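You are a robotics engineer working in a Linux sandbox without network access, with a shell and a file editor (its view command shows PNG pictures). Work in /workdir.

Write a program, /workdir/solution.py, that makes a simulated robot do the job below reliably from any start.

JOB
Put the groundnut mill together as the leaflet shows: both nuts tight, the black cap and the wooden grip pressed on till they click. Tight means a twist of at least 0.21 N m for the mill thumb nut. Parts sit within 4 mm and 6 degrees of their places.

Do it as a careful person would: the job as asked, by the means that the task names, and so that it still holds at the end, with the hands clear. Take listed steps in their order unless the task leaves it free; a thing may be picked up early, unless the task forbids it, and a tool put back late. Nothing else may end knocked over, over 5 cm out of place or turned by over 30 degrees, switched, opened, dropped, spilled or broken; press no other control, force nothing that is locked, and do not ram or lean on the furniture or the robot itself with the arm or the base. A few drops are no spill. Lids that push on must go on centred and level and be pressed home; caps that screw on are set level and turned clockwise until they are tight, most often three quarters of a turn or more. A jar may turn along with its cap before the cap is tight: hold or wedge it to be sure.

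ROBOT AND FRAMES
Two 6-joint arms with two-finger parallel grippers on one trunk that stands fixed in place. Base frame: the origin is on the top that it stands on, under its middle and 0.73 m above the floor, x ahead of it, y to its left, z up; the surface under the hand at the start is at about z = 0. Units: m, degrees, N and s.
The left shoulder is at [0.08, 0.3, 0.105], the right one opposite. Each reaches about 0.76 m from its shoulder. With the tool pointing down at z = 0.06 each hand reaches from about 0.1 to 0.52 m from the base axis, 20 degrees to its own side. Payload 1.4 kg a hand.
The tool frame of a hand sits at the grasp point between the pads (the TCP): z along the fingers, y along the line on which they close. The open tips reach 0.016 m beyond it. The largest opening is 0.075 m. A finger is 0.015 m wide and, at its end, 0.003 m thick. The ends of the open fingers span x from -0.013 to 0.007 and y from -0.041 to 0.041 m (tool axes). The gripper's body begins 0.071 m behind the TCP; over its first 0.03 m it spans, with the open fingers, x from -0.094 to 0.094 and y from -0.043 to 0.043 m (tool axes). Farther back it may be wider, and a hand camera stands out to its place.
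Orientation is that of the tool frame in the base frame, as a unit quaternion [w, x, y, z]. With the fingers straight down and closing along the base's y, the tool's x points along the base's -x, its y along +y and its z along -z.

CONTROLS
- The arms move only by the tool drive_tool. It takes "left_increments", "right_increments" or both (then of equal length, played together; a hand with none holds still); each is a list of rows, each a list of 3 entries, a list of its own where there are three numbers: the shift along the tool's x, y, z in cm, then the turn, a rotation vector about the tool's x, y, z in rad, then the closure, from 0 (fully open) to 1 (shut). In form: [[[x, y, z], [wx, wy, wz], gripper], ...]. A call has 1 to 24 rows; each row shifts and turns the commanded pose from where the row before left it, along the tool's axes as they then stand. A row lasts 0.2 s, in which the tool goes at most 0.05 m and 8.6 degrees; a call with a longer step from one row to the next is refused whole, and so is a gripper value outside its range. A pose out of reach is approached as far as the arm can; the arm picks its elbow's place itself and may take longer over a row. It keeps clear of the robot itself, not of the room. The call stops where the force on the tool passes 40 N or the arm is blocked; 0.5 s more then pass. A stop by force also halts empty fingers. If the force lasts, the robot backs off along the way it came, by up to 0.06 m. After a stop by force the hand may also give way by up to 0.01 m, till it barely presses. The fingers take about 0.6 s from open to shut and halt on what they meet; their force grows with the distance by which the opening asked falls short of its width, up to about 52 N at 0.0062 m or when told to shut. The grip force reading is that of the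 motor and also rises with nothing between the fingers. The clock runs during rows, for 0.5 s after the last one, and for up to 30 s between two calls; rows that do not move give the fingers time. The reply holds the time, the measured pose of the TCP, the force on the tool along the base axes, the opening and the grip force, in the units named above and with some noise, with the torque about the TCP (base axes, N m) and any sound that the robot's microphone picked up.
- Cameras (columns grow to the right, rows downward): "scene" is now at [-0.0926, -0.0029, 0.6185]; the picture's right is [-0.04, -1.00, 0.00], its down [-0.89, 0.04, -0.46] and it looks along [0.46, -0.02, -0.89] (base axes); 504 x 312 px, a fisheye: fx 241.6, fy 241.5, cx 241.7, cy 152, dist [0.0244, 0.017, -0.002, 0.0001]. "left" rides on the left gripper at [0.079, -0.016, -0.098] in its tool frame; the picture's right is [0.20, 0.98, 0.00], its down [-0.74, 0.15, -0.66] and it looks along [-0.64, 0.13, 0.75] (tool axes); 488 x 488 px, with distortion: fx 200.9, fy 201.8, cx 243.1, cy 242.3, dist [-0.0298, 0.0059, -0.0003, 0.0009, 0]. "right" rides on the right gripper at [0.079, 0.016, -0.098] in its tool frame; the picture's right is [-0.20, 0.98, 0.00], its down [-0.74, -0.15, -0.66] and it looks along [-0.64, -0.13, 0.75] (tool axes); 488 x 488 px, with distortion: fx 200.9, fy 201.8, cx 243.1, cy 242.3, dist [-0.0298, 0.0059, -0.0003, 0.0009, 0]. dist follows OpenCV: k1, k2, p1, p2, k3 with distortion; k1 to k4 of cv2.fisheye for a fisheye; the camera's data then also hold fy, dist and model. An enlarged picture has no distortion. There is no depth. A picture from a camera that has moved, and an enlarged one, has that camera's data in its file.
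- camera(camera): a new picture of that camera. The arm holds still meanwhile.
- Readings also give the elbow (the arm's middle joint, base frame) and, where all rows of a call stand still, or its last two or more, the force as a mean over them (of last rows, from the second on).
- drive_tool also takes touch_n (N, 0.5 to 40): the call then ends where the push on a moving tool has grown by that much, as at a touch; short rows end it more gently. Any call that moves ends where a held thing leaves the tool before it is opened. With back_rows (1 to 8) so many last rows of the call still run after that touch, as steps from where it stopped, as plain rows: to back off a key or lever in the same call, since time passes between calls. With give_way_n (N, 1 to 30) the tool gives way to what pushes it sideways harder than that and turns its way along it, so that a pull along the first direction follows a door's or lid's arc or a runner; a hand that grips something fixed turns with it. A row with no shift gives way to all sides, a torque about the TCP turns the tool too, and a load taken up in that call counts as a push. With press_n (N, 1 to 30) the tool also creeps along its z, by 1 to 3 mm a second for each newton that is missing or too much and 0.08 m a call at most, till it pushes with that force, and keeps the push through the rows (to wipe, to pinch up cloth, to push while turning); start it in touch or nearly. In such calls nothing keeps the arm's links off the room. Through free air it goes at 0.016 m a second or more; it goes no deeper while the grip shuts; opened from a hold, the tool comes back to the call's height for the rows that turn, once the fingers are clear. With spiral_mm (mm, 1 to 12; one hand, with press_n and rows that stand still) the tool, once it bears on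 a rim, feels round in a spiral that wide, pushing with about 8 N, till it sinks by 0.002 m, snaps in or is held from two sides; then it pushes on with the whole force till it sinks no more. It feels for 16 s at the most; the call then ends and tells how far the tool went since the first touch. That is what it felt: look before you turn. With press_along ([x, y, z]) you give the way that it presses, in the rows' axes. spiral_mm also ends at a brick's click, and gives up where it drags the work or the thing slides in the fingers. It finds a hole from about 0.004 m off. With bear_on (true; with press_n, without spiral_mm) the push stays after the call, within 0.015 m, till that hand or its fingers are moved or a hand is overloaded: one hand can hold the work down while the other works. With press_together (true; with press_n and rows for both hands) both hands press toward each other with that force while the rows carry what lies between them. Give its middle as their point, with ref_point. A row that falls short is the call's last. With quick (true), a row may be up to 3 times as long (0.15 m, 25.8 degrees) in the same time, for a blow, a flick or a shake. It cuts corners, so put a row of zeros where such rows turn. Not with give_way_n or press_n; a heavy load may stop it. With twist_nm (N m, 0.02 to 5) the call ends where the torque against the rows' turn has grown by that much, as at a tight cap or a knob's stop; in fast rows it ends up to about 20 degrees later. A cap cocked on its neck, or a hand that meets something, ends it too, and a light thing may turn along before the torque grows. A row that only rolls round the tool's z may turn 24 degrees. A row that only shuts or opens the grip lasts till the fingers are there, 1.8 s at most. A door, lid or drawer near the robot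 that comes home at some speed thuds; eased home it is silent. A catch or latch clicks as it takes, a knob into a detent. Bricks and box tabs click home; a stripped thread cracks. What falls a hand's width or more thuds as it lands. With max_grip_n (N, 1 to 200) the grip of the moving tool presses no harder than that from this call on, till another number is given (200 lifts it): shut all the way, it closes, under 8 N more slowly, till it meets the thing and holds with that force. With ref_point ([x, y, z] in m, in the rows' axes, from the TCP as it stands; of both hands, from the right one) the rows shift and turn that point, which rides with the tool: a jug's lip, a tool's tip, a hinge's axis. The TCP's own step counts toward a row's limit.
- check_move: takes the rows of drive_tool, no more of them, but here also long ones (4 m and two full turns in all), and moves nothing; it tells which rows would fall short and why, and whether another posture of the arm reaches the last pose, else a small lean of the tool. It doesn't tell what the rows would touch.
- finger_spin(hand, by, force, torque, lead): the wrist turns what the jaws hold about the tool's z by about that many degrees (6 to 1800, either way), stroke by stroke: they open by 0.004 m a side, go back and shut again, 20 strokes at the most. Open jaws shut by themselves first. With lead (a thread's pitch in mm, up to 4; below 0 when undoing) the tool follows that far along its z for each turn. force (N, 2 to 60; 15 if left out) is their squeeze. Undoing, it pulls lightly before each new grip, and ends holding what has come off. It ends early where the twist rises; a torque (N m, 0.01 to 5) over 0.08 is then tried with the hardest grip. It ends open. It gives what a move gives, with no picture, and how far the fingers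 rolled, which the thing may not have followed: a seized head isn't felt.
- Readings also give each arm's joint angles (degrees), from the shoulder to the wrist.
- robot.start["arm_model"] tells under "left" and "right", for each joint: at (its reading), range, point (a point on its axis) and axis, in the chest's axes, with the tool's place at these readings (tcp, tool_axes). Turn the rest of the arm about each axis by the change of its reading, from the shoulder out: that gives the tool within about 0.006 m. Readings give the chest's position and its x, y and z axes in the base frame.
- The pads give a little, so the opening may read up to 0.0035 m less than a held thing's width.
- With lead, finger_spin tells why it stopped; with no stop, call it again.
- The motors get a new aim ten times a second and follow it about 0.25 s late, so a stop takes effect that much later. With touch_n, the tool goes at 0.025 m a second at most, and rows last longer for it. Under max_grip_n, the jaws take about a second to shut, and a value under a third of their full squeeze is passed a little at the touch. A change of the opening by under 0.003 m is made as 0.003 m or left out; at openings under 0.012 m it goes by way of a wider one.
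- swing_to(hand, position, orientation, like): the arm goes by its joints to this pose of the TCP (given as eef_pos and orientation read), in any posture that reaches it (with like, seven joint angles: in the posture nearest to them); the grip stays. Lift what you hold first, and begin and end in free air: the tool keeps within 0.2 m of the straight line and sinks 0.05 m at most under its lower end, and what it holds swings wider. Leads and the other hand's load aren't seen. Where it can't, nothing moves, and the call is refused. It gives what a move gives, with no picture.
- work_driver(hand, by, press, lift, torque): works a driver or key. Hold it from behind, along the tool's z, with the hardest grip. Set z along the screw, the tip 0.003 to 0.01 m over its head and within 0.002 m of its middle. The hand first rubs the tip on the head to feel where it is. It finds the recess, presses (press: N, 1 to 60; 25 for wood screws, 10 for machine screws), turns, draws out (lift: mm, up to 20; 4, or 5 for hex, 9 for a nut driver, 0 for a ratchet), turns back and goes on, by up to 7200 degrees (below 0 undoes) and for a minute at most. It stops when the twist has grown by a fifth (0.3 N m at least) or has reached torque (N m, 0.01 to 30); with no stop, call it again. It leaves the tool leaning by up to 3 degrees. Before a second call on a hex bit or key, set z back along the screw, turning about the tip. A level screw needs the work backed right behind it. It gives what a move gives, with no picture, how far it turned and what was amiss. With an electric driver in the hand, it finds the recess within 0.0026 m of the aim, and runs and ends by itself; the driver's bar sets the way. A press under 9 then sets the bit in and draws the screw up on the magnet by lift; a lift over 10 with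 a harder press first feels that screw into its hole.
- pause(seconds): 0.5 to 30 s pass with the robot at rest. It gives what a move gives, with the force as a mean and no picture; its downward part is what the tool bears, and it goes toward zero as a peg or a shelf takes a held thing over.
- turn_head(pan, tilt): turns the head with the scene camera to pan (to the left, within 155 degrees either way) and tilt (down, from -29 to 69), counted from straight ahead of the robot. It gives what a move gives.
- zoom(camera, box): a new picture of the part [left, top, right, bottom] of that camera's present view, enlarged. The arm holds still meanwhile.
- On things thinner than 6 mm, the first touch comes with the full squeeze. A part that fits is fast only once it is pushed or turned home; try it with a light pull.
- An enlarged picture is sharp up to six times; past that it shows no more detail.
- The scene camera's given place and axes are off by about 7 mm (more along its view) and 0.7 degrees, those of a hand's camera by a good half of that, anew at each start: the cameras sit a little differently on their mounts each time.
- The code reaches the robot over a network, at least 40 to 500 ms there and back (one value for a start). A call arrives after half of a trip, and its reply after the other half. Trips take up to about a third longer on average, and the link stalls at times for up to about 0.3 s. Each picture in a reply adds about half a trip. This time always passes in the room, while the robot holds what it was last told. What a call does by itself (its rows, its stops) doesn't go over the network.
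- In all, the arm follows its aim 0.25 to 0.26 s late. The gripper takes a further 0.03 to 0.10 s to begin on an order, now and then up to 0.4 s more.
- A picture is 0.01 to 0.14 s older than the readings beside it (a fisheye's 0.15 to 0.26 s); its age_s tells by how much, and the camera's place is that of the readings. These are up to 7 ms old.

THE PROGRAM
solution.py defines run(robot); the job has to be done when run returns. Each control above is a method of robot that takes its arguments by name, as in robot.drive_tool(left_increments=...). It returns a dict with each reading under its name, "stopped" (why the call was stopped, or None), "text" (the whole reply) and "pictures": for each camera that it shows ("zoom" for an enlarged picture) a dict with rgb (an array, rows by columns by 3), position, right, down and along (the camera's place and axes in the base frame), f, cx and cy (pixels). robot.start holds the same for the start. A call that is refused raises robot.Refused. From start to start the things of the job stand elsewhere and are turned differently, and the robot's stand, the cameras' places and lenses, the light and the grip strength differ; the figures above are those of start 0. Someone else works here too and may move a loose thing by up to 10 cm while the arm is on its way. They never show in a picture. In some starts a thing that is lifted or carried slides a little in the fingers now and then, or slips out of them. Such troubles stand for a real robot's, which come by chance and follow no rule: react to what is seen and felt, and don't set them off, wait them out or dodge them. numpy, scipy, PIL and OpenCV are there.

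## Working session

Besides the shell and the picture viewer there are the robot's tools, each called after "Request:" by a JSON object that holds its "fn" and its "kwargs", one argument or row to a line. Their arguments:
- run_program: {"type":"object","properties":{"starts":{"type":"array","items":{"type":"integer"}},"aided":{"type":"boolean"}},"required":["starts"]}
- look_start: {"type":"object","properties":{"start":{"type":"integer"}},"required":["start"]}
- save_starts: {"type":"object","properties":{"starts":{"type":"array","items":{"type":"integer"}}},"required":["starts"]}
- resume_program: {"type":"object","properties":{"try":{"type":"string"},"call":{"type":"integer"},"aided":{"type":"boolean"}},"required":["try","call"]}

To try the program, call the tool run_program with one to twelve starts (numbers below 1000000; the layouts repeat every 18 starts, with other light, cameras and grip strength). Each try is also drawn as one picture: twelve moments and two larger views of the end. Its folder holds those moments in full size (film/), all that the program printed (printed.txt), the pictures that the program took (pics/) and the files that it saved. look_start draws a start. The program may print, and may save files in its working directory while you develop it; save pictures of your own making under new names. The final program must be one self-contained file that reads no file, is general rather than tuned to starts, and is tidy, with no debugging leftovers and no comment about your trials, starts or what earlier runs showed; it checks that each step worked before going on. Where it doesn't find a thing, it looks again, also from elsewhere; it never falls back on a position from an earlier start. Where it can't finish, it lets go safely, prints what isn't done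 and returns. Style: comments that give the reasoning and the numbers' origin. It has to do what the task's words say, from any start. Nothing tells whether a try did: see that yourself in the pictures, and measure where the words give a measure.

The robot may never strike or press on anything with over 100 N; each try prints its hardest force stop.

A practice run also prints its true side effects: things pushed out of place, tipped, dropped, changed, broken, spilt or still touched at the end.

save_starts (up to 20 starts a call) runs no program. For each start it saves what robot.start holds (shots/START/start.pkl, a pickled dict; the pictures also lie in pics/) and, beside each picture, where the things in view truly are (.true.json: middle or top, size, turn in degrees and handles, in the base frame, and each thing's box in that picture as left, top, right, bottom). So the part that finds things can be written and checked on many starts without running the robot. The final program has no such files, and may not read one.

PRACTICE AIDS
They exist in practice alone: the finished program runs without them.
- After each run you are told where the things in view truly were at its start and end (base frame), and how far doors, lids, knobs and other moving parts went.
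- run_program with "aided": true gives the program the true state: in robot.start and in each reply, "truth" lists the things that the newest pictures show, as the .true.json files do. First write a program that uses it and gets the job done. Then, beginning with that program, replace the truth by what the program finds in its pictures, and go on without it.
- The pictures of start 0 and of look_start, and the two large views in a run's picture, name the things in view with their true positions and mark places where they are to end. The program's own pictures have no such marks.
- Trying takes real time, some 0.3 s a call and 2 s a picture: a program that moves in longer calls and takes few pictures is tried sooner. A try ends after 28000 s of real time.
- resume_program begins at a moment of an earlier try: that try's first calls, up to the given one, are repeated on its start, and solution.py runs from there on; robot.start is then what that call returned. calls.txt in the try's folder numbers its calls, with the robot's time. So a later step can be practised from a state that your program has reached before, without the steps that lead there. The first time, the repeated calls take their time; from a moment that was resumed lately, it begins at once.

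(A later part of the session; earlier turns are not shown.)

```bash
cd /workdir/dev; cat pa_handle.py
```

```text
# ----------------------------------------------------------------------------
# Taking a part up, and putting it on its peg or on the table.
# ----------------------------------------------------------------------------
class Fitter(Planner):
    def come_near(self, arm, part, tool, way, gap):
        """Brings the hand in stages, each aimed by a picture, to about `way` from a pose in the part's frame."""
        self.bring_out(arm, part)
        self.travel(arm, shifted(part.T @ tool, 1.3 * way), gap)
        self.sight(arm, part, rough=True)
        arm.settle(shifted(part.T @ tool, 0.75 * way), within=2 * MM)
        self.sight(arm, part)

    def take_hold(self, part, move):
        """Brings the hand to a part and closes it."""
        arm, grasp, part.T = move.arm, move.grasp, move.source
        self.come_near(arm, part, grasp.start, approach(part.name, grasp, part.T), grasp.gap)
        if part.is_low:
            self.feel_table(arm, part.T @ grasp.start)
        stopped = arm.line(shifted(part.T @ grasp.start, 2 * MM * UP), touch_n=25)
        if stopped:
            raise Trouble(f"the fingers did not get to the {part.name}: {stopped}")
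        self.sight(arm, part)
        arm.settle(part.T @ grasp.start, within=1 * MM)
        # Closing centres it and sets it square to the pads.
        T = inverse(arm.tool) @ part.T @ grasp.start @ inverse(grasp.tool)
        T[1, 3] -= carry(T, grasp.point)[1]
        if part.name != "hopper":
            T = turned_about(T, swing(T[:3, 2], T[:3, 2] * [1, 0, 1]), carry(T, grasp.point))
        hold = Hold(arm, part, grasp, T)
        arm.set_gap(0)
        for _ in range(3):
            if arm.opening > grasp.width + 1 * MM:  # it has jammed askew; each new bite turns it further
                arm.set_gap(arm.opening + 5 * MM)
                arm.set_gap(0)
        if hold.empty:
            self.forget(part)
            raise Trouble(f"the fingers closed to {arm.opening / MM:.0f} mm on the {part.name}")
        self.hold = hold

    def feel_table(self, arm, goal):
        """A small part on its side shows its distance badly, so the fingertips go on down
        beside it until they meet the table. By then the arm has bent by some 2 mm."""
        def lowest(tool):
            return (hand_centres(tool[None], arm.opening)[0, :, 2] - HAND[:, 3]).min()
        if not arm.line(shifted(goal, -(lowest(goal) + 0.02) * UP), 0.025, touch_n=10) or lowest(arm.tool) > 0.014:
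            raise Trouble("the fingertips do not find the table")
        arm.is_at(shifted(arm.tool, -(lowest(arm.tool) + 2 * MM) * UP))

    def take(self, part, move):
        with self.noting_mishap(move.arm, move.source @ move.grasp.start):
            self.take_hold(part, move)
        short = LIFT
        for _ in range(3):  # it is lifted on by as much as it has slid down in the fingers
            stopped = move.arm.withdraw(short * UP)
            self.see_hold()
            if stopped:
                raise Trouble(f"the {part.name} could not be lifted: {stopped}")
            short = move.source[2, 3] + LIFT - self.hold.pose[2, 3]
            if short < 0.012 or part.name != "spindle":
                return

    def stand_up(self, hopper):
        """Tips the toppled hopper back onto its foot; returns False if no hand gets at it. On its cone it lies
        only 10 degrees past its balance, which it passes once the top of its rim is drawn back by 16 mm."""
        axis = hopper.T[:3, 2]
        rim = carry(hopper.T, [0, 0, 0.046]) + 0.0493 * unit(UP - axis[2] * axis)
        tips = rim + np.array([[25, 45], [25, -12], [-28, -12], [-28, 25]]) * MM @ [unit(axis * [1, 1, 0]), UP]
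        tools = np.array([[pose(tip, hand_axes(heading * DEG, tilt * DEG)) @ pose((0, 0, -0.016)) for tip in tips]
                          for heading in range(0, 360, 15) for tilt in (0, 10, 20, 30)])
        merits = np.array([self.wary(arm, tools[:, 1], self.space(arm, [hopper]).merit(arm, tools, 0.01).min(1))
                           - 0.1 * np.abs(np.nan_to_num(arm.joints(tools[:, 1]))[:, 4:]).sum(1) for arm in self.arms])
        if merits.max() < ENOUGH:
            return False
        side, best = np.unravel_index(np.argmax(merits), merits.shape)
        arm, (_, before, beyond, _) = self.arms[side], tools[best]
        with self.noting_mishap(arm, before):
            self.come_near(arm, hopper, inverse(hopper.T) @ before, 0.044 * UP, 0.01)
            if not arm.line(before, touch_n=15):
                arm.settle(before, within=2 * MM)
                arm.line(beyond, touch_n=15)
            arm.withdraw(0.037 * UP)
            self.loose.remove(hopper)
            self.survey()
            if any(part.toppled for part in self.named("hopper")):
                raise Trouble("the hopper does not stand up")
        return True

    def sight(self, arm, part, rough=False):
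        """Corrects the arm's readings, and the part's turn, by how the hand's camera sees
        the part. The spindle is too slim for that; its holder serves instead."""
        mark = self.named("holder")[0] if part.name == "spindle" and part.T[2, 2] > 0.9 else part
        if part in self.fitted:  # the mill tells the hand's tilt far better than one small part
            self.get_bearings(arm)
        kind, reach = mark.kind, 0.032 if rough else 0.008  # in a new posture a hand is up to 25 mm off
        view = arm.look(around(np.vstack([carry(p.T, p.kind.corners) for p in (mark, part)]), reach))
        lean = 1.0 if kind.size > 0.025 else 0.5 if rough else 0.2  # a small part shows too little of its tilt
        rise = 0.1 if part.is_low else 0.4
        spread, guess, found = (reach * np.array([0.4, 0.4, rise]), np.array([lean, lean, 4]) * DEG), arm.tool, []
        # From the head, the two ends of a part on its side look much alike.
        yaws = (-10, 10) * bool(kind.period or mark.T[2, 2] < 0.9) + (180,) * bool(mark.T[2, 2] < 0.9 and not part.doubted)
        for lean_by, yaw in [(0, 0), (-3, 0), (3, 0)] + [(0, yaw) for yaw in yaws]:
            arm.is_at(turned_about(guess, lean_by * DEG * guess[:3, 1], mark.middle))
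            view.eye = arm.tool @ arm.mount
            T, support = locate(view, kind.solids, turned_about(mark.T, yaw * DEG * UP, mark.middle),
                                self.scene(mark) + [arm.hand()], spread, reach, wide=rough)
            found.append((support - 0.05 * bool(found), T, arm.tool))
            if support > 0.55:
                break
        support, T, tool = max(found, key=lambda f: f[0])
        if support < (0.35 if rough else 0.3):
            arm.is_at(guess)
            if rough and mark is part and self.was_lost(part):
                self.reconsider(arm, part)
            self.forget(*{mark, part})
            raise Trouble(f"the {mark.name} is not where it was")
        # The part rests level, so a tilt in the picture is the hand's.
        tilt, middle = swing(T[:3, :3] @ mark.T[2, :3], UP), carry(T, kind.middle)
        arm.is_at(shifted(turned_about(tool, tilt, middle), mark.middle - middle))
        arm.learn(6 * MM, 4 * DEG)
        turned = turn_of(T @ inverse(mark.T))[2] * bool(yaws)
        mark.T = turned_about(mark.T, turned * UP, mark.middle)
        if abs(turned) > 90 * DEG:
            part.doubted = True
            raise Mistaken(f"the {part.name} lies the other way round")
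        view.eye = arm.tool @ arm.mount
        if mark is not part:
            self.see_lean([view], part, [arm.hand()])
        if kind.reversal is not None and self.was_lost(part):
            self.tell_ends(view, part, self.scene(part) + [arm.hand()])
        if mark is part and part in self.loose and not part.doubted and (support < 0.6 or self.was_lost(part)):
            self.reconsider(arm, part)

    def tell_ends(self, view, part, others):
        """The outline fits either way round; only the edges on an end face tell. Counted
        for and against, they favour the true way by 15 points or more, the false one by 7 at most."""
        reverse = part.T @ part.kind.reversal
        own, other = (edge_strengths(view, part.kind.solids, T, others) - 0.5 for T in (part.T, reverse))
        if other.sum() > max(own.sum() + 9, 0):
            part.T = on_table(part.name, reverse)
            raise Mistaken(f"the {part.name} is the other way round")

    def reconsider(self, arm, part):
        """Tries the other ways in which a part might lie. After a fall it may have been made out by one end alone."""
        kind, span, part.doubted = part.kind, max(1.5 * part.kind.size * self.was_lost(part), 0.015), True
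        view = arm.look(around(carry(part.T, kind.corners), span))
        colours, others = Colours(view), self.scene(part) + [arm.hand()]
        starts = [T for rest in rests_of(part.name)[part.name == "spindle":]
                  for _, T in search(view, colours, kind, rest, part.middle - span, part.middle + span, others)[:1]]
        spread = np.array([4, 4, 0.7]) * MM, np.array([0.5, 0.5, 5]) * DEG
        fits = [locate(view, kind.solids, T, others, spread, 6 * MM) for T in [part.T] + starts]
        T, support = max(fits, key=lambda f: f[1])
        turned = min(length(turn_of(alias @ inverse(part.T))) for alias in alike(kind, T))
        if support > max(fits[0][1] + 0.08, 0.44) and (turned > 8 * DEG or length(carry(T, kind.middle) - part.middle) > 0.015):
            part.T = on_table(part.name, T)
            raise Mistaken(f"the {part.name} lies otherwise than it seemed")

    def see_lean(self, views, spindle, others, upright_at=None):
        """Measures how the spindle leans in its bore, in the mill by up to 3 degrees.
        Its hexagon, whose turn is not known, is left out."""
        others, mouth = others + self.scene(spindle) + [(spindle.kind.solids[2:], spindle.T)], np.array([0, 0, 0.015])
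        starts = [spindle.T]
        if upright_at is not None:
            starts += [turned_about(upright_at, np.multiply(by, DEG), carry(upright_at, mouth))
                       for by in ((1.7, 0, 0), (-1.7, 0, 0), (0, 1.7, 0), (0, -1.7, 0))]
        spread = 0.3 * MM, [(0.8 + 0.7 * (len(views) > 1)) * DEG] * 2 + [1e-3]
        spindle.T = max((fit(views, spindle.kind.solids[:2], start, others, spread, upright_at, 3 * MM, mouth)
                         for start in starts), key=lambda f: f[1])[0]

    def see_hold(self, views=None):
        """Measures how the part sits in the fingers."""
        hold = self.hold
        arm, kind = hold.arm, hold.part.kind
        if hold.empty:
            raise Trouble(f"the {kind.name} has slipped out of the fingers")
        views = [copy.copy(view) for view in views or [arm.look(around(carry(hold.pose, kind.corners), 6 * MM))]]
        for view in views:  # all this goes on in the tool's axes
            view.eye = inverse(arm.tool) @ view.eye
        others = [(solids, inverse(arm.tool) @ T) for solids, T in [arm.hand()] + self.scene()]
        if kind.name == "spindle":
            self.see_slide(views, others)
        T, pivot = hold.T, hold.grasp.point
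        spread = (np.array([1.5, 0.7, 1.5]) * MM, np.array([2, 3, 2]) * DEG)
        seen, support = fit(views, kind.solids, T, others, spread, hold.gripped, 2.5 * MM, pivot)
        if kind.name in ("hopper", "bridge"):  # the near end alone can fit well, with the far one 8 mm off
            other, match = max((fit(views, kind.solids, turned_about(T, 4 * DEG * by, hold.point(pivot)), others,
                                    (3 * MM, 5 * DEG), T, 2.5 * MM, pivot) for by in (np.zeros(3), *np.eye(3), *-np.eye(3))),
                               key=lambda f: f[1])
            if match > support + 0.03:
                seen, support = other, match
        if support < 0.45:  # it has slid between the pads or, unless its peg holds it upright, turned on them
            turns = [(0, a, 0) for a in (0, -6, 6, -12, 12, -20, 20, -30, 30)]
            turns += [a * T[:3, :3] @ unit(np.cross(pivot, UP)) for a in (-16, -8, 8, 16) if kind.name == "hopper"]
            starts = sorted((slide_to_edges(views[0], kind.solids, turned_about(T, np.multiply(by, DEG), hold.point(pivot)),
                                            others, 0.012) for by in turns[:1 if hold.threaded else None]),
                            key=lambda start: -start[1])
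            spread = (np.array([8, 1, 8]) * MM, spread[1] if hold.threaded else np.array([5, 20, 5]) * DEG)
            best = support + 0.08
            for start, _ in starts[:3]:
                other, match = fit(views, kind.solids, start, others, spread, T, 3 * MM, pivot)
                # Its weight and its peg shift it up or down; a fit that has gone far sideways has gone astray.
                aside = length((arm.tool[:3, :3] @ (carry(other, pivot) - carry(T, pivot)))[:2])
                worth = match - 0.02 * max(aside / MM - 4, 0)
                if worth > best:
                    seen, support, best = other, match, worth
        if not kind.period:  # a round part's spin does not show
            seen = pose(seen[:3, 3], turn(swing(T[:3, 2], seen[:3, 2])) @ T[:3, :3])
        hold.T, slid = seen, inverse(hold.gripped) @ seen
        if support > 0.45 and (length(carry(slid, pivot) - pivot) > 2.5 * MM or length(turn_of(slid)) > 5 * DEG):
            hold.gripped = seen

    def see_slide(self, views, others):
        """The spindle's flanks look the same however far it has slid, so its edges are counted
        for each slide. The true one stands out by 10 points or more, a chance one by 2."""
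        hold = self.hold
        slides = [pose((0, 0, -by * MM)) for by in (0, *range(-12, 60, 2))]
        counts = [sum(np.sum(edge_strengths(view, hold.part.kind.solids, hold.T @ slide, others) - 0.3) for view in views)
                  for slide in slides]
        slide = slides[np.argmax(counts)]
        if max(counts) > counts[0] + 6:
            hold.T, hold.gripped = hold.T @ slide, hold.gripped @ slide
            hold.grasp = copy.copy(hold.grasp)
            hold.grasp.point = carry(inverse(slide), hold.grasp.point)

    def put_down(self, target):
        """Sets the held part on the table. If it has swung far round in the fingers,
        the hand comes down as it took it, and the table swings it back."""
        hold, arm = self.hold, self.hold.arm
        self.travel(arm, shifted(self.setting_down(target), 0.035 * UP))
        self.see_hold()
        arm.settle(shifted(self.setting_down(target), 0.02 * UP), within=3 * MM)
        arm.line(shifted(target @ self.hold.as_on_table().tool, -3 * MM * UP), 0.025, touch_n=20)
        arm.set_gap(hold.grasp.gap)
        hold.part.T, hold.part.reach, self.hold = settled(hold.part.name, target), 1.0, None
        hold.part.staged += 1
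        arm.withdraw(approach(hold.part.name, hold.grasp, target))

    def set_aside(self, *wished):
        """Sets the held part down at the first of some poses that the hand can bring it to, or else on any free spot."""
        hold = self.hold
        space, grasps = self.space(hold.arm), [hold.as_on_table()]
        for T in list(wished) + self.free_spots(hold.part, wished[-1]):
            (merit,), (target,) = self.pick_merits(space, hold.arm, hold.part.name, T, grasps)
            if merit > -0.1:
                return self.put_down(target)
        raise Trouble(f"there is nowhere to put the {hold.part.name} down")

    def setting_down(self, target):
        """The tool's pose as the held part first touches the table on its way to a target."""
        tool = target @ self.hold.as_on_table().tool
        return shifted(tool, -carry(tool @ self.hold.T, self.hold.part.kind.skin)[:, 2].min() * UP)

    # ---- putting on

    def see_peg(self, views, seat):
        """How far the top of the peg that takes a part is from where it should be. Seen in
        the same pictures as the part, it makes up for what the bearings are off as well."""
        others = [self.hold.arm.hand()] + self.load()
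        if seat.name == "nut":
            stud = STAND[6 if seat.place[0, 3] > 0 else 4]
            others += [([s for s in STAND if s is not stud], self.stand)] + self.scene()[1:]
            return (fit(views, [stud], self.stand, others, (np.array([1.5, 1.5, 0.7]) * MM, 1e-3))[0] - self.stand)[:3, 3]
        if seat.name == "grip":  # a level hand sees the crank's turn badly, so that is kept as it was seen from above
            crank, pin = self.fitted[CRANK], [PIN * MM, 0, 0.041]
            T = max((fit(views, crank.kind.solids, turned_about(crank.T, a * DEG * UP, crank.T[:3, 3]),
                         self.scene(crank) + others, (2 * MM, np.array([1, 1, 0.6]) * DEG), crank.T, pivot=np.zeros(3))
                     for a in (0, -3, 3)), key=lambda f: f[1])[0]
            return carry(T, pin) - carry(self.stand @ SEATS[CRANK].place, pin)
        spindle = self.fitted[SPINDLE]
        self.see_lean(views, spindle, others, upright(self.stand[:3, 3] + SEATS[SPINDLE].height * UP, yaw_of(spindle.T)))
        return carry(spindle.T, [0, 0, 0.187]) - self.stand[:3, 3] - TIP * MM * UP

    def observe(self, seat=None):
        """Tells where the held part is over the stand, or over the peg of a seat. Returns its pose."""
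        arm = self.hold.arm
        views = [self.get_bearings(arm)]
        if seat or self.hold.part.name == "spindle":  # its tip hangs far below the pads
            views.append(self.second_eye(arm))
        self.see_hold(views)
        if seat:
            arm.is_at(shifted(arm.tool, -self.see_peg(views, seat)))
        return self.hold.pose

    def line_up(self, goal, mouths, peg):
        """Brings the held part to a pose, by eye, above all its points `mouths`.
        The arm scatters by most of a millimetre from one move to the next."""
        hold = self.hold
        for attempt in range(6):
            T = self.observe(peg)
            miss = np.linalg.norm((carry(goal, mouths) - carry(T, mouths)) * [1, 1, 0.5], axis=1).max()
            if miss < (1.3 + 0.2 * attempt + 0.2 * (len(mouths) - 1)) * MM and angle_between(T[:3, 2], UP) < 1.5 * DEG:
                return
            hold.arm.settle(hold.tool_for(goal), hold.point(mouths.mean(0)))

    def pass_gate(self, goal, mouths, peg):
        """Starts the held part on a peg; `goal` is its pose as the two just meet. A nudge too
        short to build up a harmful force tries the way, and a picture tells whether it has sunk."""
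        arm = self.hold.arm
        for x, y in ((0, 0), (0, 0), (1, 0), (-1, 0), (0, 1), (0, -1)):
            self.line_up(shifted(goal, np.array([2.5 * x, 2.5 * y, 3]) * MM), mouths, peg)
            point, down = self.hold.point(mouths.mean(0)), 0
            for depth in (11 * MM, 4 * MM):
                arm.nudge(point, -depth * UP, 3)
                down, sunk = down + depth, goal[2, 3] - self.observe(peg)[2, 3]
                if sunk > 3.5 * MM:
                    self.hold.threaded = True
                    return
                if sunk < 1 * MM:
                    break
            arm.nudge(point, down * UP, 2)
        raise Trouble(f"the {self.hold.part.name} does not go on")

    def start_on(self, move):
        """Takes the held part to the mill and through its gates."""
        hold, arm, seat = self.hold, move.arm, move.seat
        self.bring_out(arm)
        self.travel(arm, hold.tool_for(move.at(seat.top + 15 * MM, move.twist)))
        for height, mouths in seat.gates:
            twist = move.twist if height == seat.top else 0.0
            if self.observe()[2, 3] - height > 0.025:
                arm.line(hold.tool_for(move.at(height + 6 * MM, twist)), touch_n=15)
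            else:
                arm.settle(hold.tool_for(move.at(height + 4 * MM, twist)), hold.point(mouths.mean(0)))
            self.pass_gate(move.at(height, twist), mouths, seat if len(mouths) == 1 and height > 0.1 else None)

    def lower(self, goal, tries=4):
        """Lowers the held part along its peg. Returns whether it has got to the goal.
        Where it binds, it is lifted a little and straightened first."""
        hold = self.hold
        for attempt in range(tries):
            if attempt:
                hold.arm.line(hold.tool_for(shifted(goal, (short + 2 * MM) * UP)))
                self.observe()
            hold.arm.line(hold.tool_for(goal), 0.025, touch_n=12 + 4 * attempt)
            *aside, short = (self.observe() - goal)[:3, 3]
            if short < 3.5 * MM:
                return True
            if length(aside) > 5 * MM:  # it has missed a peg, and straightening it would drag the mill
                break
        return False

    def let_go(self, move):
        """Opens the hand and lifts it clear of the mill."""
        arm, seat, grasp, part = move.arm, move.seat, self.hold.grasp, self.hold.part
        roomy = self.space(arm).clearance(arm, arm.q[None], grasp.gap)[0] > 5 * MM
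        arm.set_gap(grasp.gap if roomy else grasp.width + 10 * MM)
        part.fall = max(self.hold.pose[2, 3], seat.release) - seat.height
        part.T, self.hold = move.at(seat.height), None
        if part in self.loose:
            self.loose.remove(part)
            self.fitted.append(part)
        arm.withdraw(UP * max(seat.top + 0.012 - seat.height - part.fall, 0.02))

    def rise_of(self, arm, part, highest):
        """Measures how far above its seat a part has come to rest, up to `highest`. Returns None if it is
        not there: a part that is has a support of 0.35 or more, and the bare mill gives about 0.2."""
        self.vantage(arm, 0.02)
        view = self.get_bearings(arm, also=[(part.kind.solids, shifted(part.T, highest * UP))])
        others = self.scene(part) + [arm.hand()]
        for _ in range(2):
            fits = [fit([view], part.kind.solids, shifted(part.T, rise * UP), others, ([2 * MM, 2 * MM, 4 * MM], 1 * DEG),
                        reach=3 * MM, pivot=np.zeros(3)) for rise in np.arange(0, highest + 0.006, 0.006)]
            # A part that was felt to go down has to show clearly that it has not.
            T, support = max(fits, key=lambda f: f[1] + 0.1 * (f is fits[0]))
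            if support > 0.29:
                return T[2, 3] - part.T[2, 3]
            view = self.second_eye(arm)
        return None

    def back_off(self):
        """Takes each hand into free air: straight up, or if it is empty and that is better, backwards."""
        for arm in (arm for arm in self.arms if not is_parked(arm) and self.stand is not None):
            load, space, paths = self.load_points(arm), self.space(arm), []
            if load is None and arm.gap == 0:
                arm.set_gap(arm.opening + 12 * MM)
            for way in [UP] + [-arm.tool[:3, 2]] * (load is None):
                path = arm.joints([shifted(arm.tool, far * way) for far in np.arange(0, 0.2, 0.01)])
                path = path[:max(np.argmin(np.r_[arm.linkage.slack(path), -1] > 0), 1)]
                room = space.clearance(arm, path, arm.opening, load)
                count = np.argmax(room > 0.012) + 1 if room.max() > 0.012 else len(path)
                paths.append((np.minimum(room[:count] - 0.004, 0).sum() + min(room.max(), 0.012), path[1:count]))
            path = max(paths, key=lambda p: p[0])[1]
            if len(path):
                arm.follow(path)
        if self.hold:
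            self.hold.threaded = False
```

```bash
cd /workdir/dev; cat pb_job.py pz_run.py main_drop.py
```

```text
# ----------------------------------------------------------------------------
# The job: the leaflet's steps, with the nuts, the crank, the cap and the grip.
# ----------------------------------------------------------------------------
PITCH = 1.25 * MM  # of the M8 studs
SWIVEL = 7 * DEG  # a row's turn
ON_PIN = pose((PIN * MM, 0, 15.3 * MM))  # where the grip rests on the crank until it is pressed


class Assembler(Fitter):
    def begin(self):
        """Folds the arms away, sets the hands' cameras right and surveys the table."""
        for arm in self.arms:
            self.travel(arm, pose([0.33, arm.tool[1, 3], 0.3], hand_axes(0, 50 * DEG)))
            self.park(arm)
            arm.find_mount()
        self.robot.turn_head(pan=8, tilt=54)
        self.head = View(self.robot.camera(camera="scene")["pictures"]["scene"])
        self.survey()
        self.centre_frame()

    def persist(self, action, *details, tries=6):
        """Tries an action until it works."""
        for attempt in range(tries):
            try:
                if attempt:
                    self.recover()
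                return action(*details)
            except Exception as trouble:  # a refused call or a fit gone astray is met in the same way
                print("Mishap:", trouble)
                if attempt == tries - 1:
                    raise

    def recover(self):
        """Gets the hands free after a mishap. A part that has slipped out
        on its peg has slid down it; any other will have to be looked for."""
        if self.hold and self.hold.empty and self.hold.threaded:
            self.let_go(self.move)
        elif self.hold and self.hold.empty:
            self.hold.part.T = self.hold.pose
            self.forget(self.hold.part)
            self.hold = None
        self.back_off()
        if self.blind > 1:  # the stand may have been moved far
            self.blind = 0
            self.survey()
        elif self.stand is not None:
            self.stand_has_moved(self.mill_view())

    def withdraw(self):
        """Leaves the hands empty and clear of the mill."""
        self.recover()
        if self.hold:
            self.set_aside(self.move.source)
        for arm in self.arms:
            self.park(arm)

    def do_step(self, step):
        seat, self.daring = SEATS[step], 0.0
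        self.persist(self.fetch_early)
        self.persist(self.put_on, step, tries=14)
        if seat.name == "spindle" and any(self.missing(later.name) for later in SEATS[step + 1:]):
            self.persist(self.survey)  # in its holder it may have hidden something
        if seat.name == "nut":
            self.persist(self.tighten, self.fitted[step], tries=3)
        if seat.name == "collar":
            self.persist(self.see_hexagon, tries=3)
        if step >= CAP:
            self.persist(self.secure, step, tries=5)

    def fetch_early(self):
        if self.hold:
            self.resume_move()
        for part, self.move in iter(self.early_move, None):
            self.failures = 0
            self.take(part, self.move)
            self.resume_move()

    def put_on(self, step):
        self.bring(step)
        self.check_seated(step)

    def bring(self, step):
        """Brings a part to its seat, by way of the table if no one grasp serves at both ends."""
        name = SEATS[step].name
        while len(self.fitted) == step:
            if self.hold:
                self.resume_move()
                continue
            if name == "grip":
                self.turn_crank(4 * DEG)
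            if not self.named(name):
                self.survey()
            if not self.named(name):
                self.look_around(name)
            part = self.named(name)[0]
            if name == "hopper" and part.toppled and self.stand_up(part):
                continue
            self.move, self.failures = self.choose_move(part, step), 0
            self.take(part, self.move)

    def resume_move(self):
        """Ends the move of the held part, planned anew from how it now sits in the fingers.
        If it cannot get to its seat so, or that keeps failing, it is set down to be taken anew."""
        hold, move, self.failures = self.hold, self.move, self.failures + 1
        if not move.seat:
            return self.set_aside(*[move.target, move.source][self.failures > 2:])
        (merit,), (move.target,), (move.twist,) = self.seat_merits(
            self.space(hold.arm), hold.arm, move.seat, [hold.grasp.as_held(hold.T)])
        if hold.part.name != "spindle" and (merit < -0.1 or self.failures > 2):
            return self.set_aside(move.source)
        if self.failures > 5:  # a last resort for the spindle, which will topple
            self.set_aside(move.source)
            return self.forget(hold.part)
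        with self.noting_mishap(hold.arm, hold.tool_for(move.at(move.seat.top + 12 * MM, move.twist))):
            self.start_on(move)
            self.send_home(move)

    def send_home(self, move):
        seat = move.seat
        if seat.name == "crank":
            self.engage(move)
        elif not self.lower(move.at(seat.release)):
            raise Trouble(f"the {seat.name} binds on its way down")
        if seat.name == "cap":
            self.press()
        self.let_go(move)

    def check_seated(self, step):
        part, seat = self.fitted[step], SEATS[step]
        arm = self.arm_out()
        if step == GRIP:  # it may have turned the crank
            self.vantage(arm, 0.02)
            self.see_handle(arm)
        rise = self.rise_of(arm, part, part.fall + 0.006)
        if rise is None:
            self.forget(self.fitted.pop())
            raise Trouble(f"the {seat.name} is not on the mill")
        if rise > (11 if seat.name == "nut" else 4) * MM:  # a nut rests 7.5 mm up, where its thread begins
            self.reseat(step, rise)
            raise Trouble(f"the {seat.name} had stuck {rise / MM:.0f} mm above its place")

    def arm_out(self):
        """The arm that is out; one is brought out if both are parked."""
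        arm = min(self.arms, key=is_parked)
        if is_parked(arm) or arm.at_mill is None:
            self.bring_out(arm)
        return arm

    def reseat(self, step, rise=0.0):
        """Takes hold of a part that is on its peg but not home, and sends it home."""
        part, seat = self.fitted[step], SEATS[step]
        home, part.T = part.T, shifted(part.T, rise * UP)
        move = self.best_pick(part, 0)
        move.seat = seat
        try:
            if move.merit < ENOUGH:
                raise Trouble(f"no hand gets at the {seat.name} on the mill")
            self.take_hold(part, move)
            self.hold.threaded = True
            self.observe()
            self.send_home(move)
        finally:
            if self.hold:
                self.let_go(move)
            part.T = home

    # ---- the nuts

    def widest_swivel(self, nut):
        """The arm and the tool poses, a row apart and clockwise, with which the nut
        can be turned farthest in one stroke. No arm can point straight down this high
        up, so the tilted hand swivels round the stud, where finger_spin would roll it."""
        best = None, []
        for arm in self.arms:
            space = self.space(arm, [nut])
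            ahead = np.arctan2(*(nut.T[:2, 3] - arm.linkage.base[:2])[::-1])
            spun = np.array([upright(nut.T[:3, 3], ahead + a) for a in np.arange(17, -18, -1) * SWIVEL])
            for tilt in (30, 24, 18, 12):
                tools = spun @ Grasp((0, 0, 13), 0, tilt, 29.2, depth=10).tool  # the tips pass 4 mm over the bridge
                able = space.merit(arm, lifted(tools, [0, 8 * MM, 35 * MM]), 0.044).min(1) > 0.15
                runs = np.split(np.arange(len(tools)), np.flatnonzero(np.diff(able)) + 1)
                run = max((run for run in runs if able[run[0]]), key=len, default=[])[:19]
                if len(run) > len(best[1]):
                    best = arm, tools[run]
        if len(best[1]) < 8:
            raise Trouble("no arm has room to turn the nut")
        return best

    def tighten(self, nut):
        """Screws a nut down, stroke by stroke, and then twists it tight."""
        arm, tools = self.widest_swivel(nut)
        self.bring_out(arm)
        rise, at, gap = self.rise_of(arm, nut, 8 * MM) or 0.0, len(tools) // 2, 0.044
        self.travel(arm, shifted(tools[at], (rise + 0.03) * UP), gap)
        for above in (0.012, 0.0):
            self.get_bearings(arm)
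            arm.settle(shifted(tools[at], (rise + above) * UP))
        self.get_bearings(arm)
        sag, firm, turned = arm.sag, 0, 0.0
        while firm < 3:
            if turned > 2 * np.pi * 10:  # six turns take it down
                raise Trouble("the nut does not get tight")
            path = lifted(tools, [rise])[:, 0]
            arm.through([*lifted(path[at:0:-1], [2 * MM])[:, 0], path[0]], gap=gap, sag=sag)
            arm.settle(path[0], within=1.5 * MM)
            sag = arm.sag
            if firm:
                # The arm overruns a stop and then pulls the nut back, so the last twists are slow.
                path = [turned_about(path[0], -a * UP, nut.T[:3, 3]) for a in np.arange(0, 45, 2) * DEG]
            stopped = arm.through(path[1:], gap=0, twist_nm=0.45 if firm else 0.25)
            if arm.opening < 0.024:
                raise Trouble("the fingers have missed the nut")
            angle = -turn_of(arm.tool @ inverse(tools[0]))[2]
            at, turned = int(np.clip(round(angle / SWIVEL), 0, len(tools) - 1)), turned + max(angle, SWIVEL)
            rise = max(rise - PITCH * angle / (2 * np.pi), 0)
            # It is tight when two slow twists running are stopped, the second almost at once.
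            firm = 0 if not stopped else firm + 1 if firm < 2 or angle < 12 * DEG else firm
        arm.set_gap(gap)
        arm.withdraw(0.04 * UP)
        if (self.rise_of(arm, nut, 8 * MM) or 0.0) > 3 * MM:
            raise Trouble("the nut is hard to turn before it is down")

    # ---- the crank

    def see_hexagon(self):
        """Measures how the spindle's hexagon is turned."""
        arm, spindle = self.arm_out(), self.fitted[SPINDLE]
        view = arm.look(around(carry(spindle.T, [[0, 0, 0.175]]), 0.016))
        others = self.scene(spindle) + [arm.hand()]
        fits = [fit([view], spindle.kind.solids[1:], upright(spindle.T[:3, 3], yaw), others,
                    (1.5 * MM, np.array([0.2, 0.2, 4]) * DEG), reach=1.5 * MM) for yaw in np.arange(0, 60, 5) * DEG]
        spindle.T = upright(spindle.T[:3, 3], yaw_of(max(fits, key=lambda f: f[1])[0]))

    def engage(self, move):
        """Lowers the crank over the hexagon, feeling for it to either side if it does not go at once."""
        hold, arm = self.hold, move.arm
        for twist in np.array([0, 8, -8, 16, -16, 24, -24]) * DEG:
            if twist:
                arm.line(hold.tool_for(move.at(TIP * MM - 7 * MM, twist)))
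                self.observe()
            if self.lower(move.at(move.seat.release, twist), tries=1):
                move.target = upright(move.target[:3, 3], yaw_of(hold.pose))
                return
            arm.nudge(hold.point(), 6 * MM * UP)
        raise Trouble("the crank does not go over the hexagon")

    @property
    def astray(self):
        """How far the crank is turned from its place. Where its pin is tells that best."""
        pin = carry(inverse(self.stand) @ self.fitted[CRANK].T, [PIN * MM, 0, 0.035])
        return np.arctan2(-pin[1], -pin[0])

    def see_handle(self, arm):
        """Measures how the crank, with its grip if that is on, is turned and droops. Returns its pose."""
        crank, grips = self.fitted[CRANK], self.fitted[GRIP:]
        handle = crank.kind.solids + [Placed(grip.kind.solids, ON_PIN) for grip in grips]
        self.get_bearings(arm)
        for turns in ((0, -6, 6), range(-180, 180, 8)):
            starts = [crank.T] + [self.stand @ upright((0, 0, 0), self.astray + a * DEG) @ DROOPING for a in turns]
            view = arm.look(around(np.vstack([carry(T, hull_of(handle[2:])) for T in starts]), 0.012))
            T, support = max((locate(view, handle, start, self.scene(crank, *grips) + [arm.hand()],
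                                     (2 * MM, np.array([1, 1, 3]) * DEG), 6 * MM, np.zeros(3))
                              for start in starts), key=lambda f: f[1])
            if support > 0.38:
                crank.T = T
                for grip in grips:
                    grip.T = T @ ON_PIN
                return T
        raise Trouble("the crank does not show")

    def best_fork(self, height, width):
        """The arm and the tool poses that lead the crank's end farthest towards its place, with the
        fingers at `height` on either side of it. They need not turn with it within 50 degrees."""
        crank, best = self.fitted[CRANK], (0, None, None)
        # It trails the fingers by its play, so they go that much farther.
        yaws = yaw_of(crank.T) - np.linspace(0, self.astray + np.sign(self.astray) * 1.2 / PIN,
                                             int(abs(self.astray) / (4 * DEG)) + 2)
        ends = [carry(turned_about(crank.T, (yaw - yaws[0]) * UP, crank.T[:3, 3]), [PIN * MM, 0, height * MM]) for yaw in yaws]
        for arm in self.arms:
            space = self.space(arm, [crank] + self.fitted[GRIP:])
            for heading, tilt in np.ndindex(24, 5):
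                fork = Grasp((0, 0, 0), 15 * heading, 22 + 8 * tilt, width, floor=-12)
                tools, square = np.array([shifted(fork.tool, end) for end in ends]), np.abs(np.cos(yaws - 15 * heading * DEG))
                merits = np.where(square > 0.64, space.merit(arm, lifted(tools, [0, 0.03]), fork.gap).min(1), 0)
                merits[0] = self.wary(arm, tools[0], merits[0])
                count = np.argmin(np.r_[merits, 0] > ENOUGH)
                if count > 1:
                    worth = count - fork.cost + 0.1 * (not is_parked(arm)) + 0.4 * (
                        merits[:count].min() + square[count - 1] + self.stand_in_view(arm, tools[0]))
                    best = max(best, (worth, arm, tools[:count]), key=lambda b: b[0])
        if best[1] is None:
            raise Trouble("no hand gets at the crank's end")
        return best[1:]

    def turn_crank(self, within):
        """Turns the crank to its place. Its pin, or the grip's bulge, rides loosely between
        the fingers: squeezed, it would make the crank a lever that prises off the cap."""
        height, width = (57, 28.8) if self.fitted[GRIP:] else (32, 8)
        for attempt in range(7):
            arm = self.arm_out()
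            self.vantage(arm, 0.02)
            self.see_handle(arm)
            if abs(self.astray) < within + 0.3 * DEG * attempt:
                return
            arm, tools = self.best_fork(height, width)
            with self.noting_mishap(arm, tools[0]):
                self.bring_out(arm)
                self.travel(arm, shifted(tools[0], 0.035 * UP), (width + 22) * MM)
                for above in (0.018, 0.0, 0.0):
                    self.get_bearings(arm)
                    arm.settle(shifted(tools[0], above * UP))
            stopped = arm.through(tools[:-1], gap=(width + 2.5) * MM, touch_n=20)
            for _ in range(3):  # the wrist overshoots by some millimetres, so the last of the way goes in nudges
                stopped = stopped or arm.nudge(np.zeros(3), 0.75 * (tools[-1] - arm.tool)[:3, 3], 2)
            hub = self.fitted[CRANK].T[:3, 3]
            turned = swing(*((T[:3, 3] - hub) * [1, 1, 0] for T in (tools[0], arm.tool)))
            for part in [self.fitted[CRANK]] + self.fitted[GRIP:]:
                part.T = turned_about(part.T, turned, hub)
            arm.set_gap((width + 22) * MM)
            arm.withdraw(0.035 * UP)
        raise Trouble("the crank does not stay in its place")

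    # ---- the cap and the grip

    @property
    def cap_is_home(self):
        """It snaps as it goes on, and pops if it comes off."""
        return [sound for sound in self.sounds if sound in ("snap", "pop")][-1:] == ["snap"]

    def secure(self, step):
        """Sees to it that the cap has clicked, and in the last step that the grip has too."""
        if step == GRIP and "grip" not in self.sounds:
            self.squeeze()
        for _ in range(3):
            if step == GRIP:
                self.turn_crank(1.3 * DEG)  # 2 mm at the grip
            if self.cap_is_home:
                return
            self.reseat(CAP)
        raise Trouble("the cap does not click")

    def press(self):
        """Presses the held cap down until it snaps home, and takes the force off again.
        The arm stops itself at 40 N; a steeper rise carries it a little past that."""
        arm, point, relaxed = self.hold.arm, self.hold.point(), self.hold.arm.aim
        for pace in (1, 2, 3):
            for _ in range(15 // pace):
                if arm.nudge(point, -2 * MM * pace * UP, 2, force=3.5 * pace) or self.cap_is_home:
                    break
            arm.send(np.linspace(arm.aim, relaxed, 5))
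            if self.cap_is_home:
                return
            self.observe()

    def best_clamp(self):
        """The arm, and the tool's pose on the crank, with one open finger under the crank's end and the
        other over the grip. Coming along the crank is best: a chance touch then does not turn it."""
        crank = self.fitted[CRANK]
        clamps = [Grasp((PIN, 0, 35.6), 180 + h, 90, 71, depth=10, slant=s, cost=abs(h) / 100)
                  for h in range(-80, 81, 10) for s in (-90, 90)]
        tools = np.array([[crank.T @ c.tool @ pose((0, 0, -back)) for back in (0.008, 0.03, 0.06)] for c in clamps])
        merits = np.array([self.space(arm, [crank, self.fitted[GRIP]]).merit(arm, tools, WIDEST).min(1)
                           for arm in self.arms])
        if merits.max() < ENOUGH:
            raise Trouble("no hand gets round the crank and its grip")
        merits = np.where(merits >= ENOUGH, np.minimum(merits, 0.4) - [c.cost for c in clamps], -np.inf)
        arm, clamp = np.unravel_index(np.argmax(merits), merits.shape)
        return self.arms[arm], clamps[clamp].tool

    def squeeze(self):
        """Presses the grip home between the jaws. Pushing down on it instead would make
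        the crank a lever that prises off the cap. The two just fit into the open jaws."""
        self.turn_crank(10 * DEG)
        arm, clamp = self.best_clamp()
        tips = np.array([3, 0, 16]) * MM
        self.bring_out(arm)
        self.travel(arm, self.fitted[CRANK].T @ clamp @ pose((0, 0, -0.06)), WIDEST)
        for back in (0.04, 0.028):
            arm.settle(self.see_handle(arm) @ clamp @ pose((0, 0, -back)), tips)
        for _ in range(12):
            miss, forward = carry(self.see_handle(arm) @ clamp, tips) - carry(arm.tool, tips), arm.tool[:3, 2]
            ahead = miss @ forward
            if length(miss) < 2.5 * MM:
                break
            # With under 2 mm to spare above and below, the jaws go on only while they are at the right height.
            going = min(ahead, 10 * MM) if abs(miss @ arm.tool[:3, 1]) < 1.2 * MM or ahead < 12 * MM else 0
            arm.nudge(tips, miss + (going - ahead) * forward, 2)
        else:
            raise Trouble("the jaws do not get round the crank and its grip")
        arm.nudge(tips, 2 * MM * UP)  # the crank has play upwards, but none downwards
        heard = len(self.sounds)
        for _ in range(3):
            if "snap" not in self.sounds[heard:]:
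                arm.set_gap(WIDEST)
                arm.set_gap(0)
        # The first snap was the cap's. The last is the grip's, even if it came as that was put on.
        for later in [i for i, sound in enumerate(self.sounds) if sound == "snap"][1:][-1:]:
            self.sounds[later] = "grip"
        arm.set_gap(WIDEST)
        arm.nudge(tips, -1.5 * MM * UP)
        arm.nudge(tips, -0.045 * arm.tool[:3, 2], 6)
        if "grip" not in self.sounds:
            raise Trouble("the grip does not click")


def run(robot):
    job, done = Assembler(robot), 0
    try:
        job.persist(job.begin, tries=3)
        for step in range(len(SEATS)):
            job.do_step(step)
            done += 1
    except Exception as trouble:
        print(f"Giving up: {trouble}. Not done:", ", ".join(seat.name for seat in SEATS[done:]))
    else:
        print("The mill is together.")
    try:
        job.persist(job.withdraw, tries=3)
    except Exception:
        print("The hands could not be taken clear.")
        if job.hold:
            job.hold.arm.set_gap(job.hold.grasp.gap)
wrap_method(Assembler, 'do_step', lambda s, o, step: save(s, step + 1))
wrap_method(Fitter, 'stand_up', lambda s, o, *a: log('STOOD UP', o, true('hopper')))
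PENDING = set()
_take2 = Fitter.take
def take2(s, part, move):
    if part.name not in PENDING:
        return _take2(s, part, move)
    with s.noting_mishap(move.arm, move.source @ move.grasp.start):
        s.take_hold(part, move)
    PENDING.discard(part.name)
    move.arm.withdraw(0.052 * UP)
    move.arm.set_gap(move.arm.opening + (14 if part.name == 'hopper' else 7) * MM)
    move.arm.set_gap(0)
    s.robot.zoom(camera='scene', box=[60, 0, 372, 312])
    log('DROPPED', part.name, true(part.name))
    s.see_hold()
Fitter.take = take2
_run = run
def run(robot):
    rng = np.random.default_rng(int(np.asarray(robot.start['pictures']['scene']['rgb']).sum()))
    PENDING.update(n for n in NAMES if rng.random() < dict(hopper=1, spindle=0.3, crank=0.8, bridge=0.7).get(n, 0.55))
    log('TO DROP', PENDING)
    _run(Spy(robot))
```

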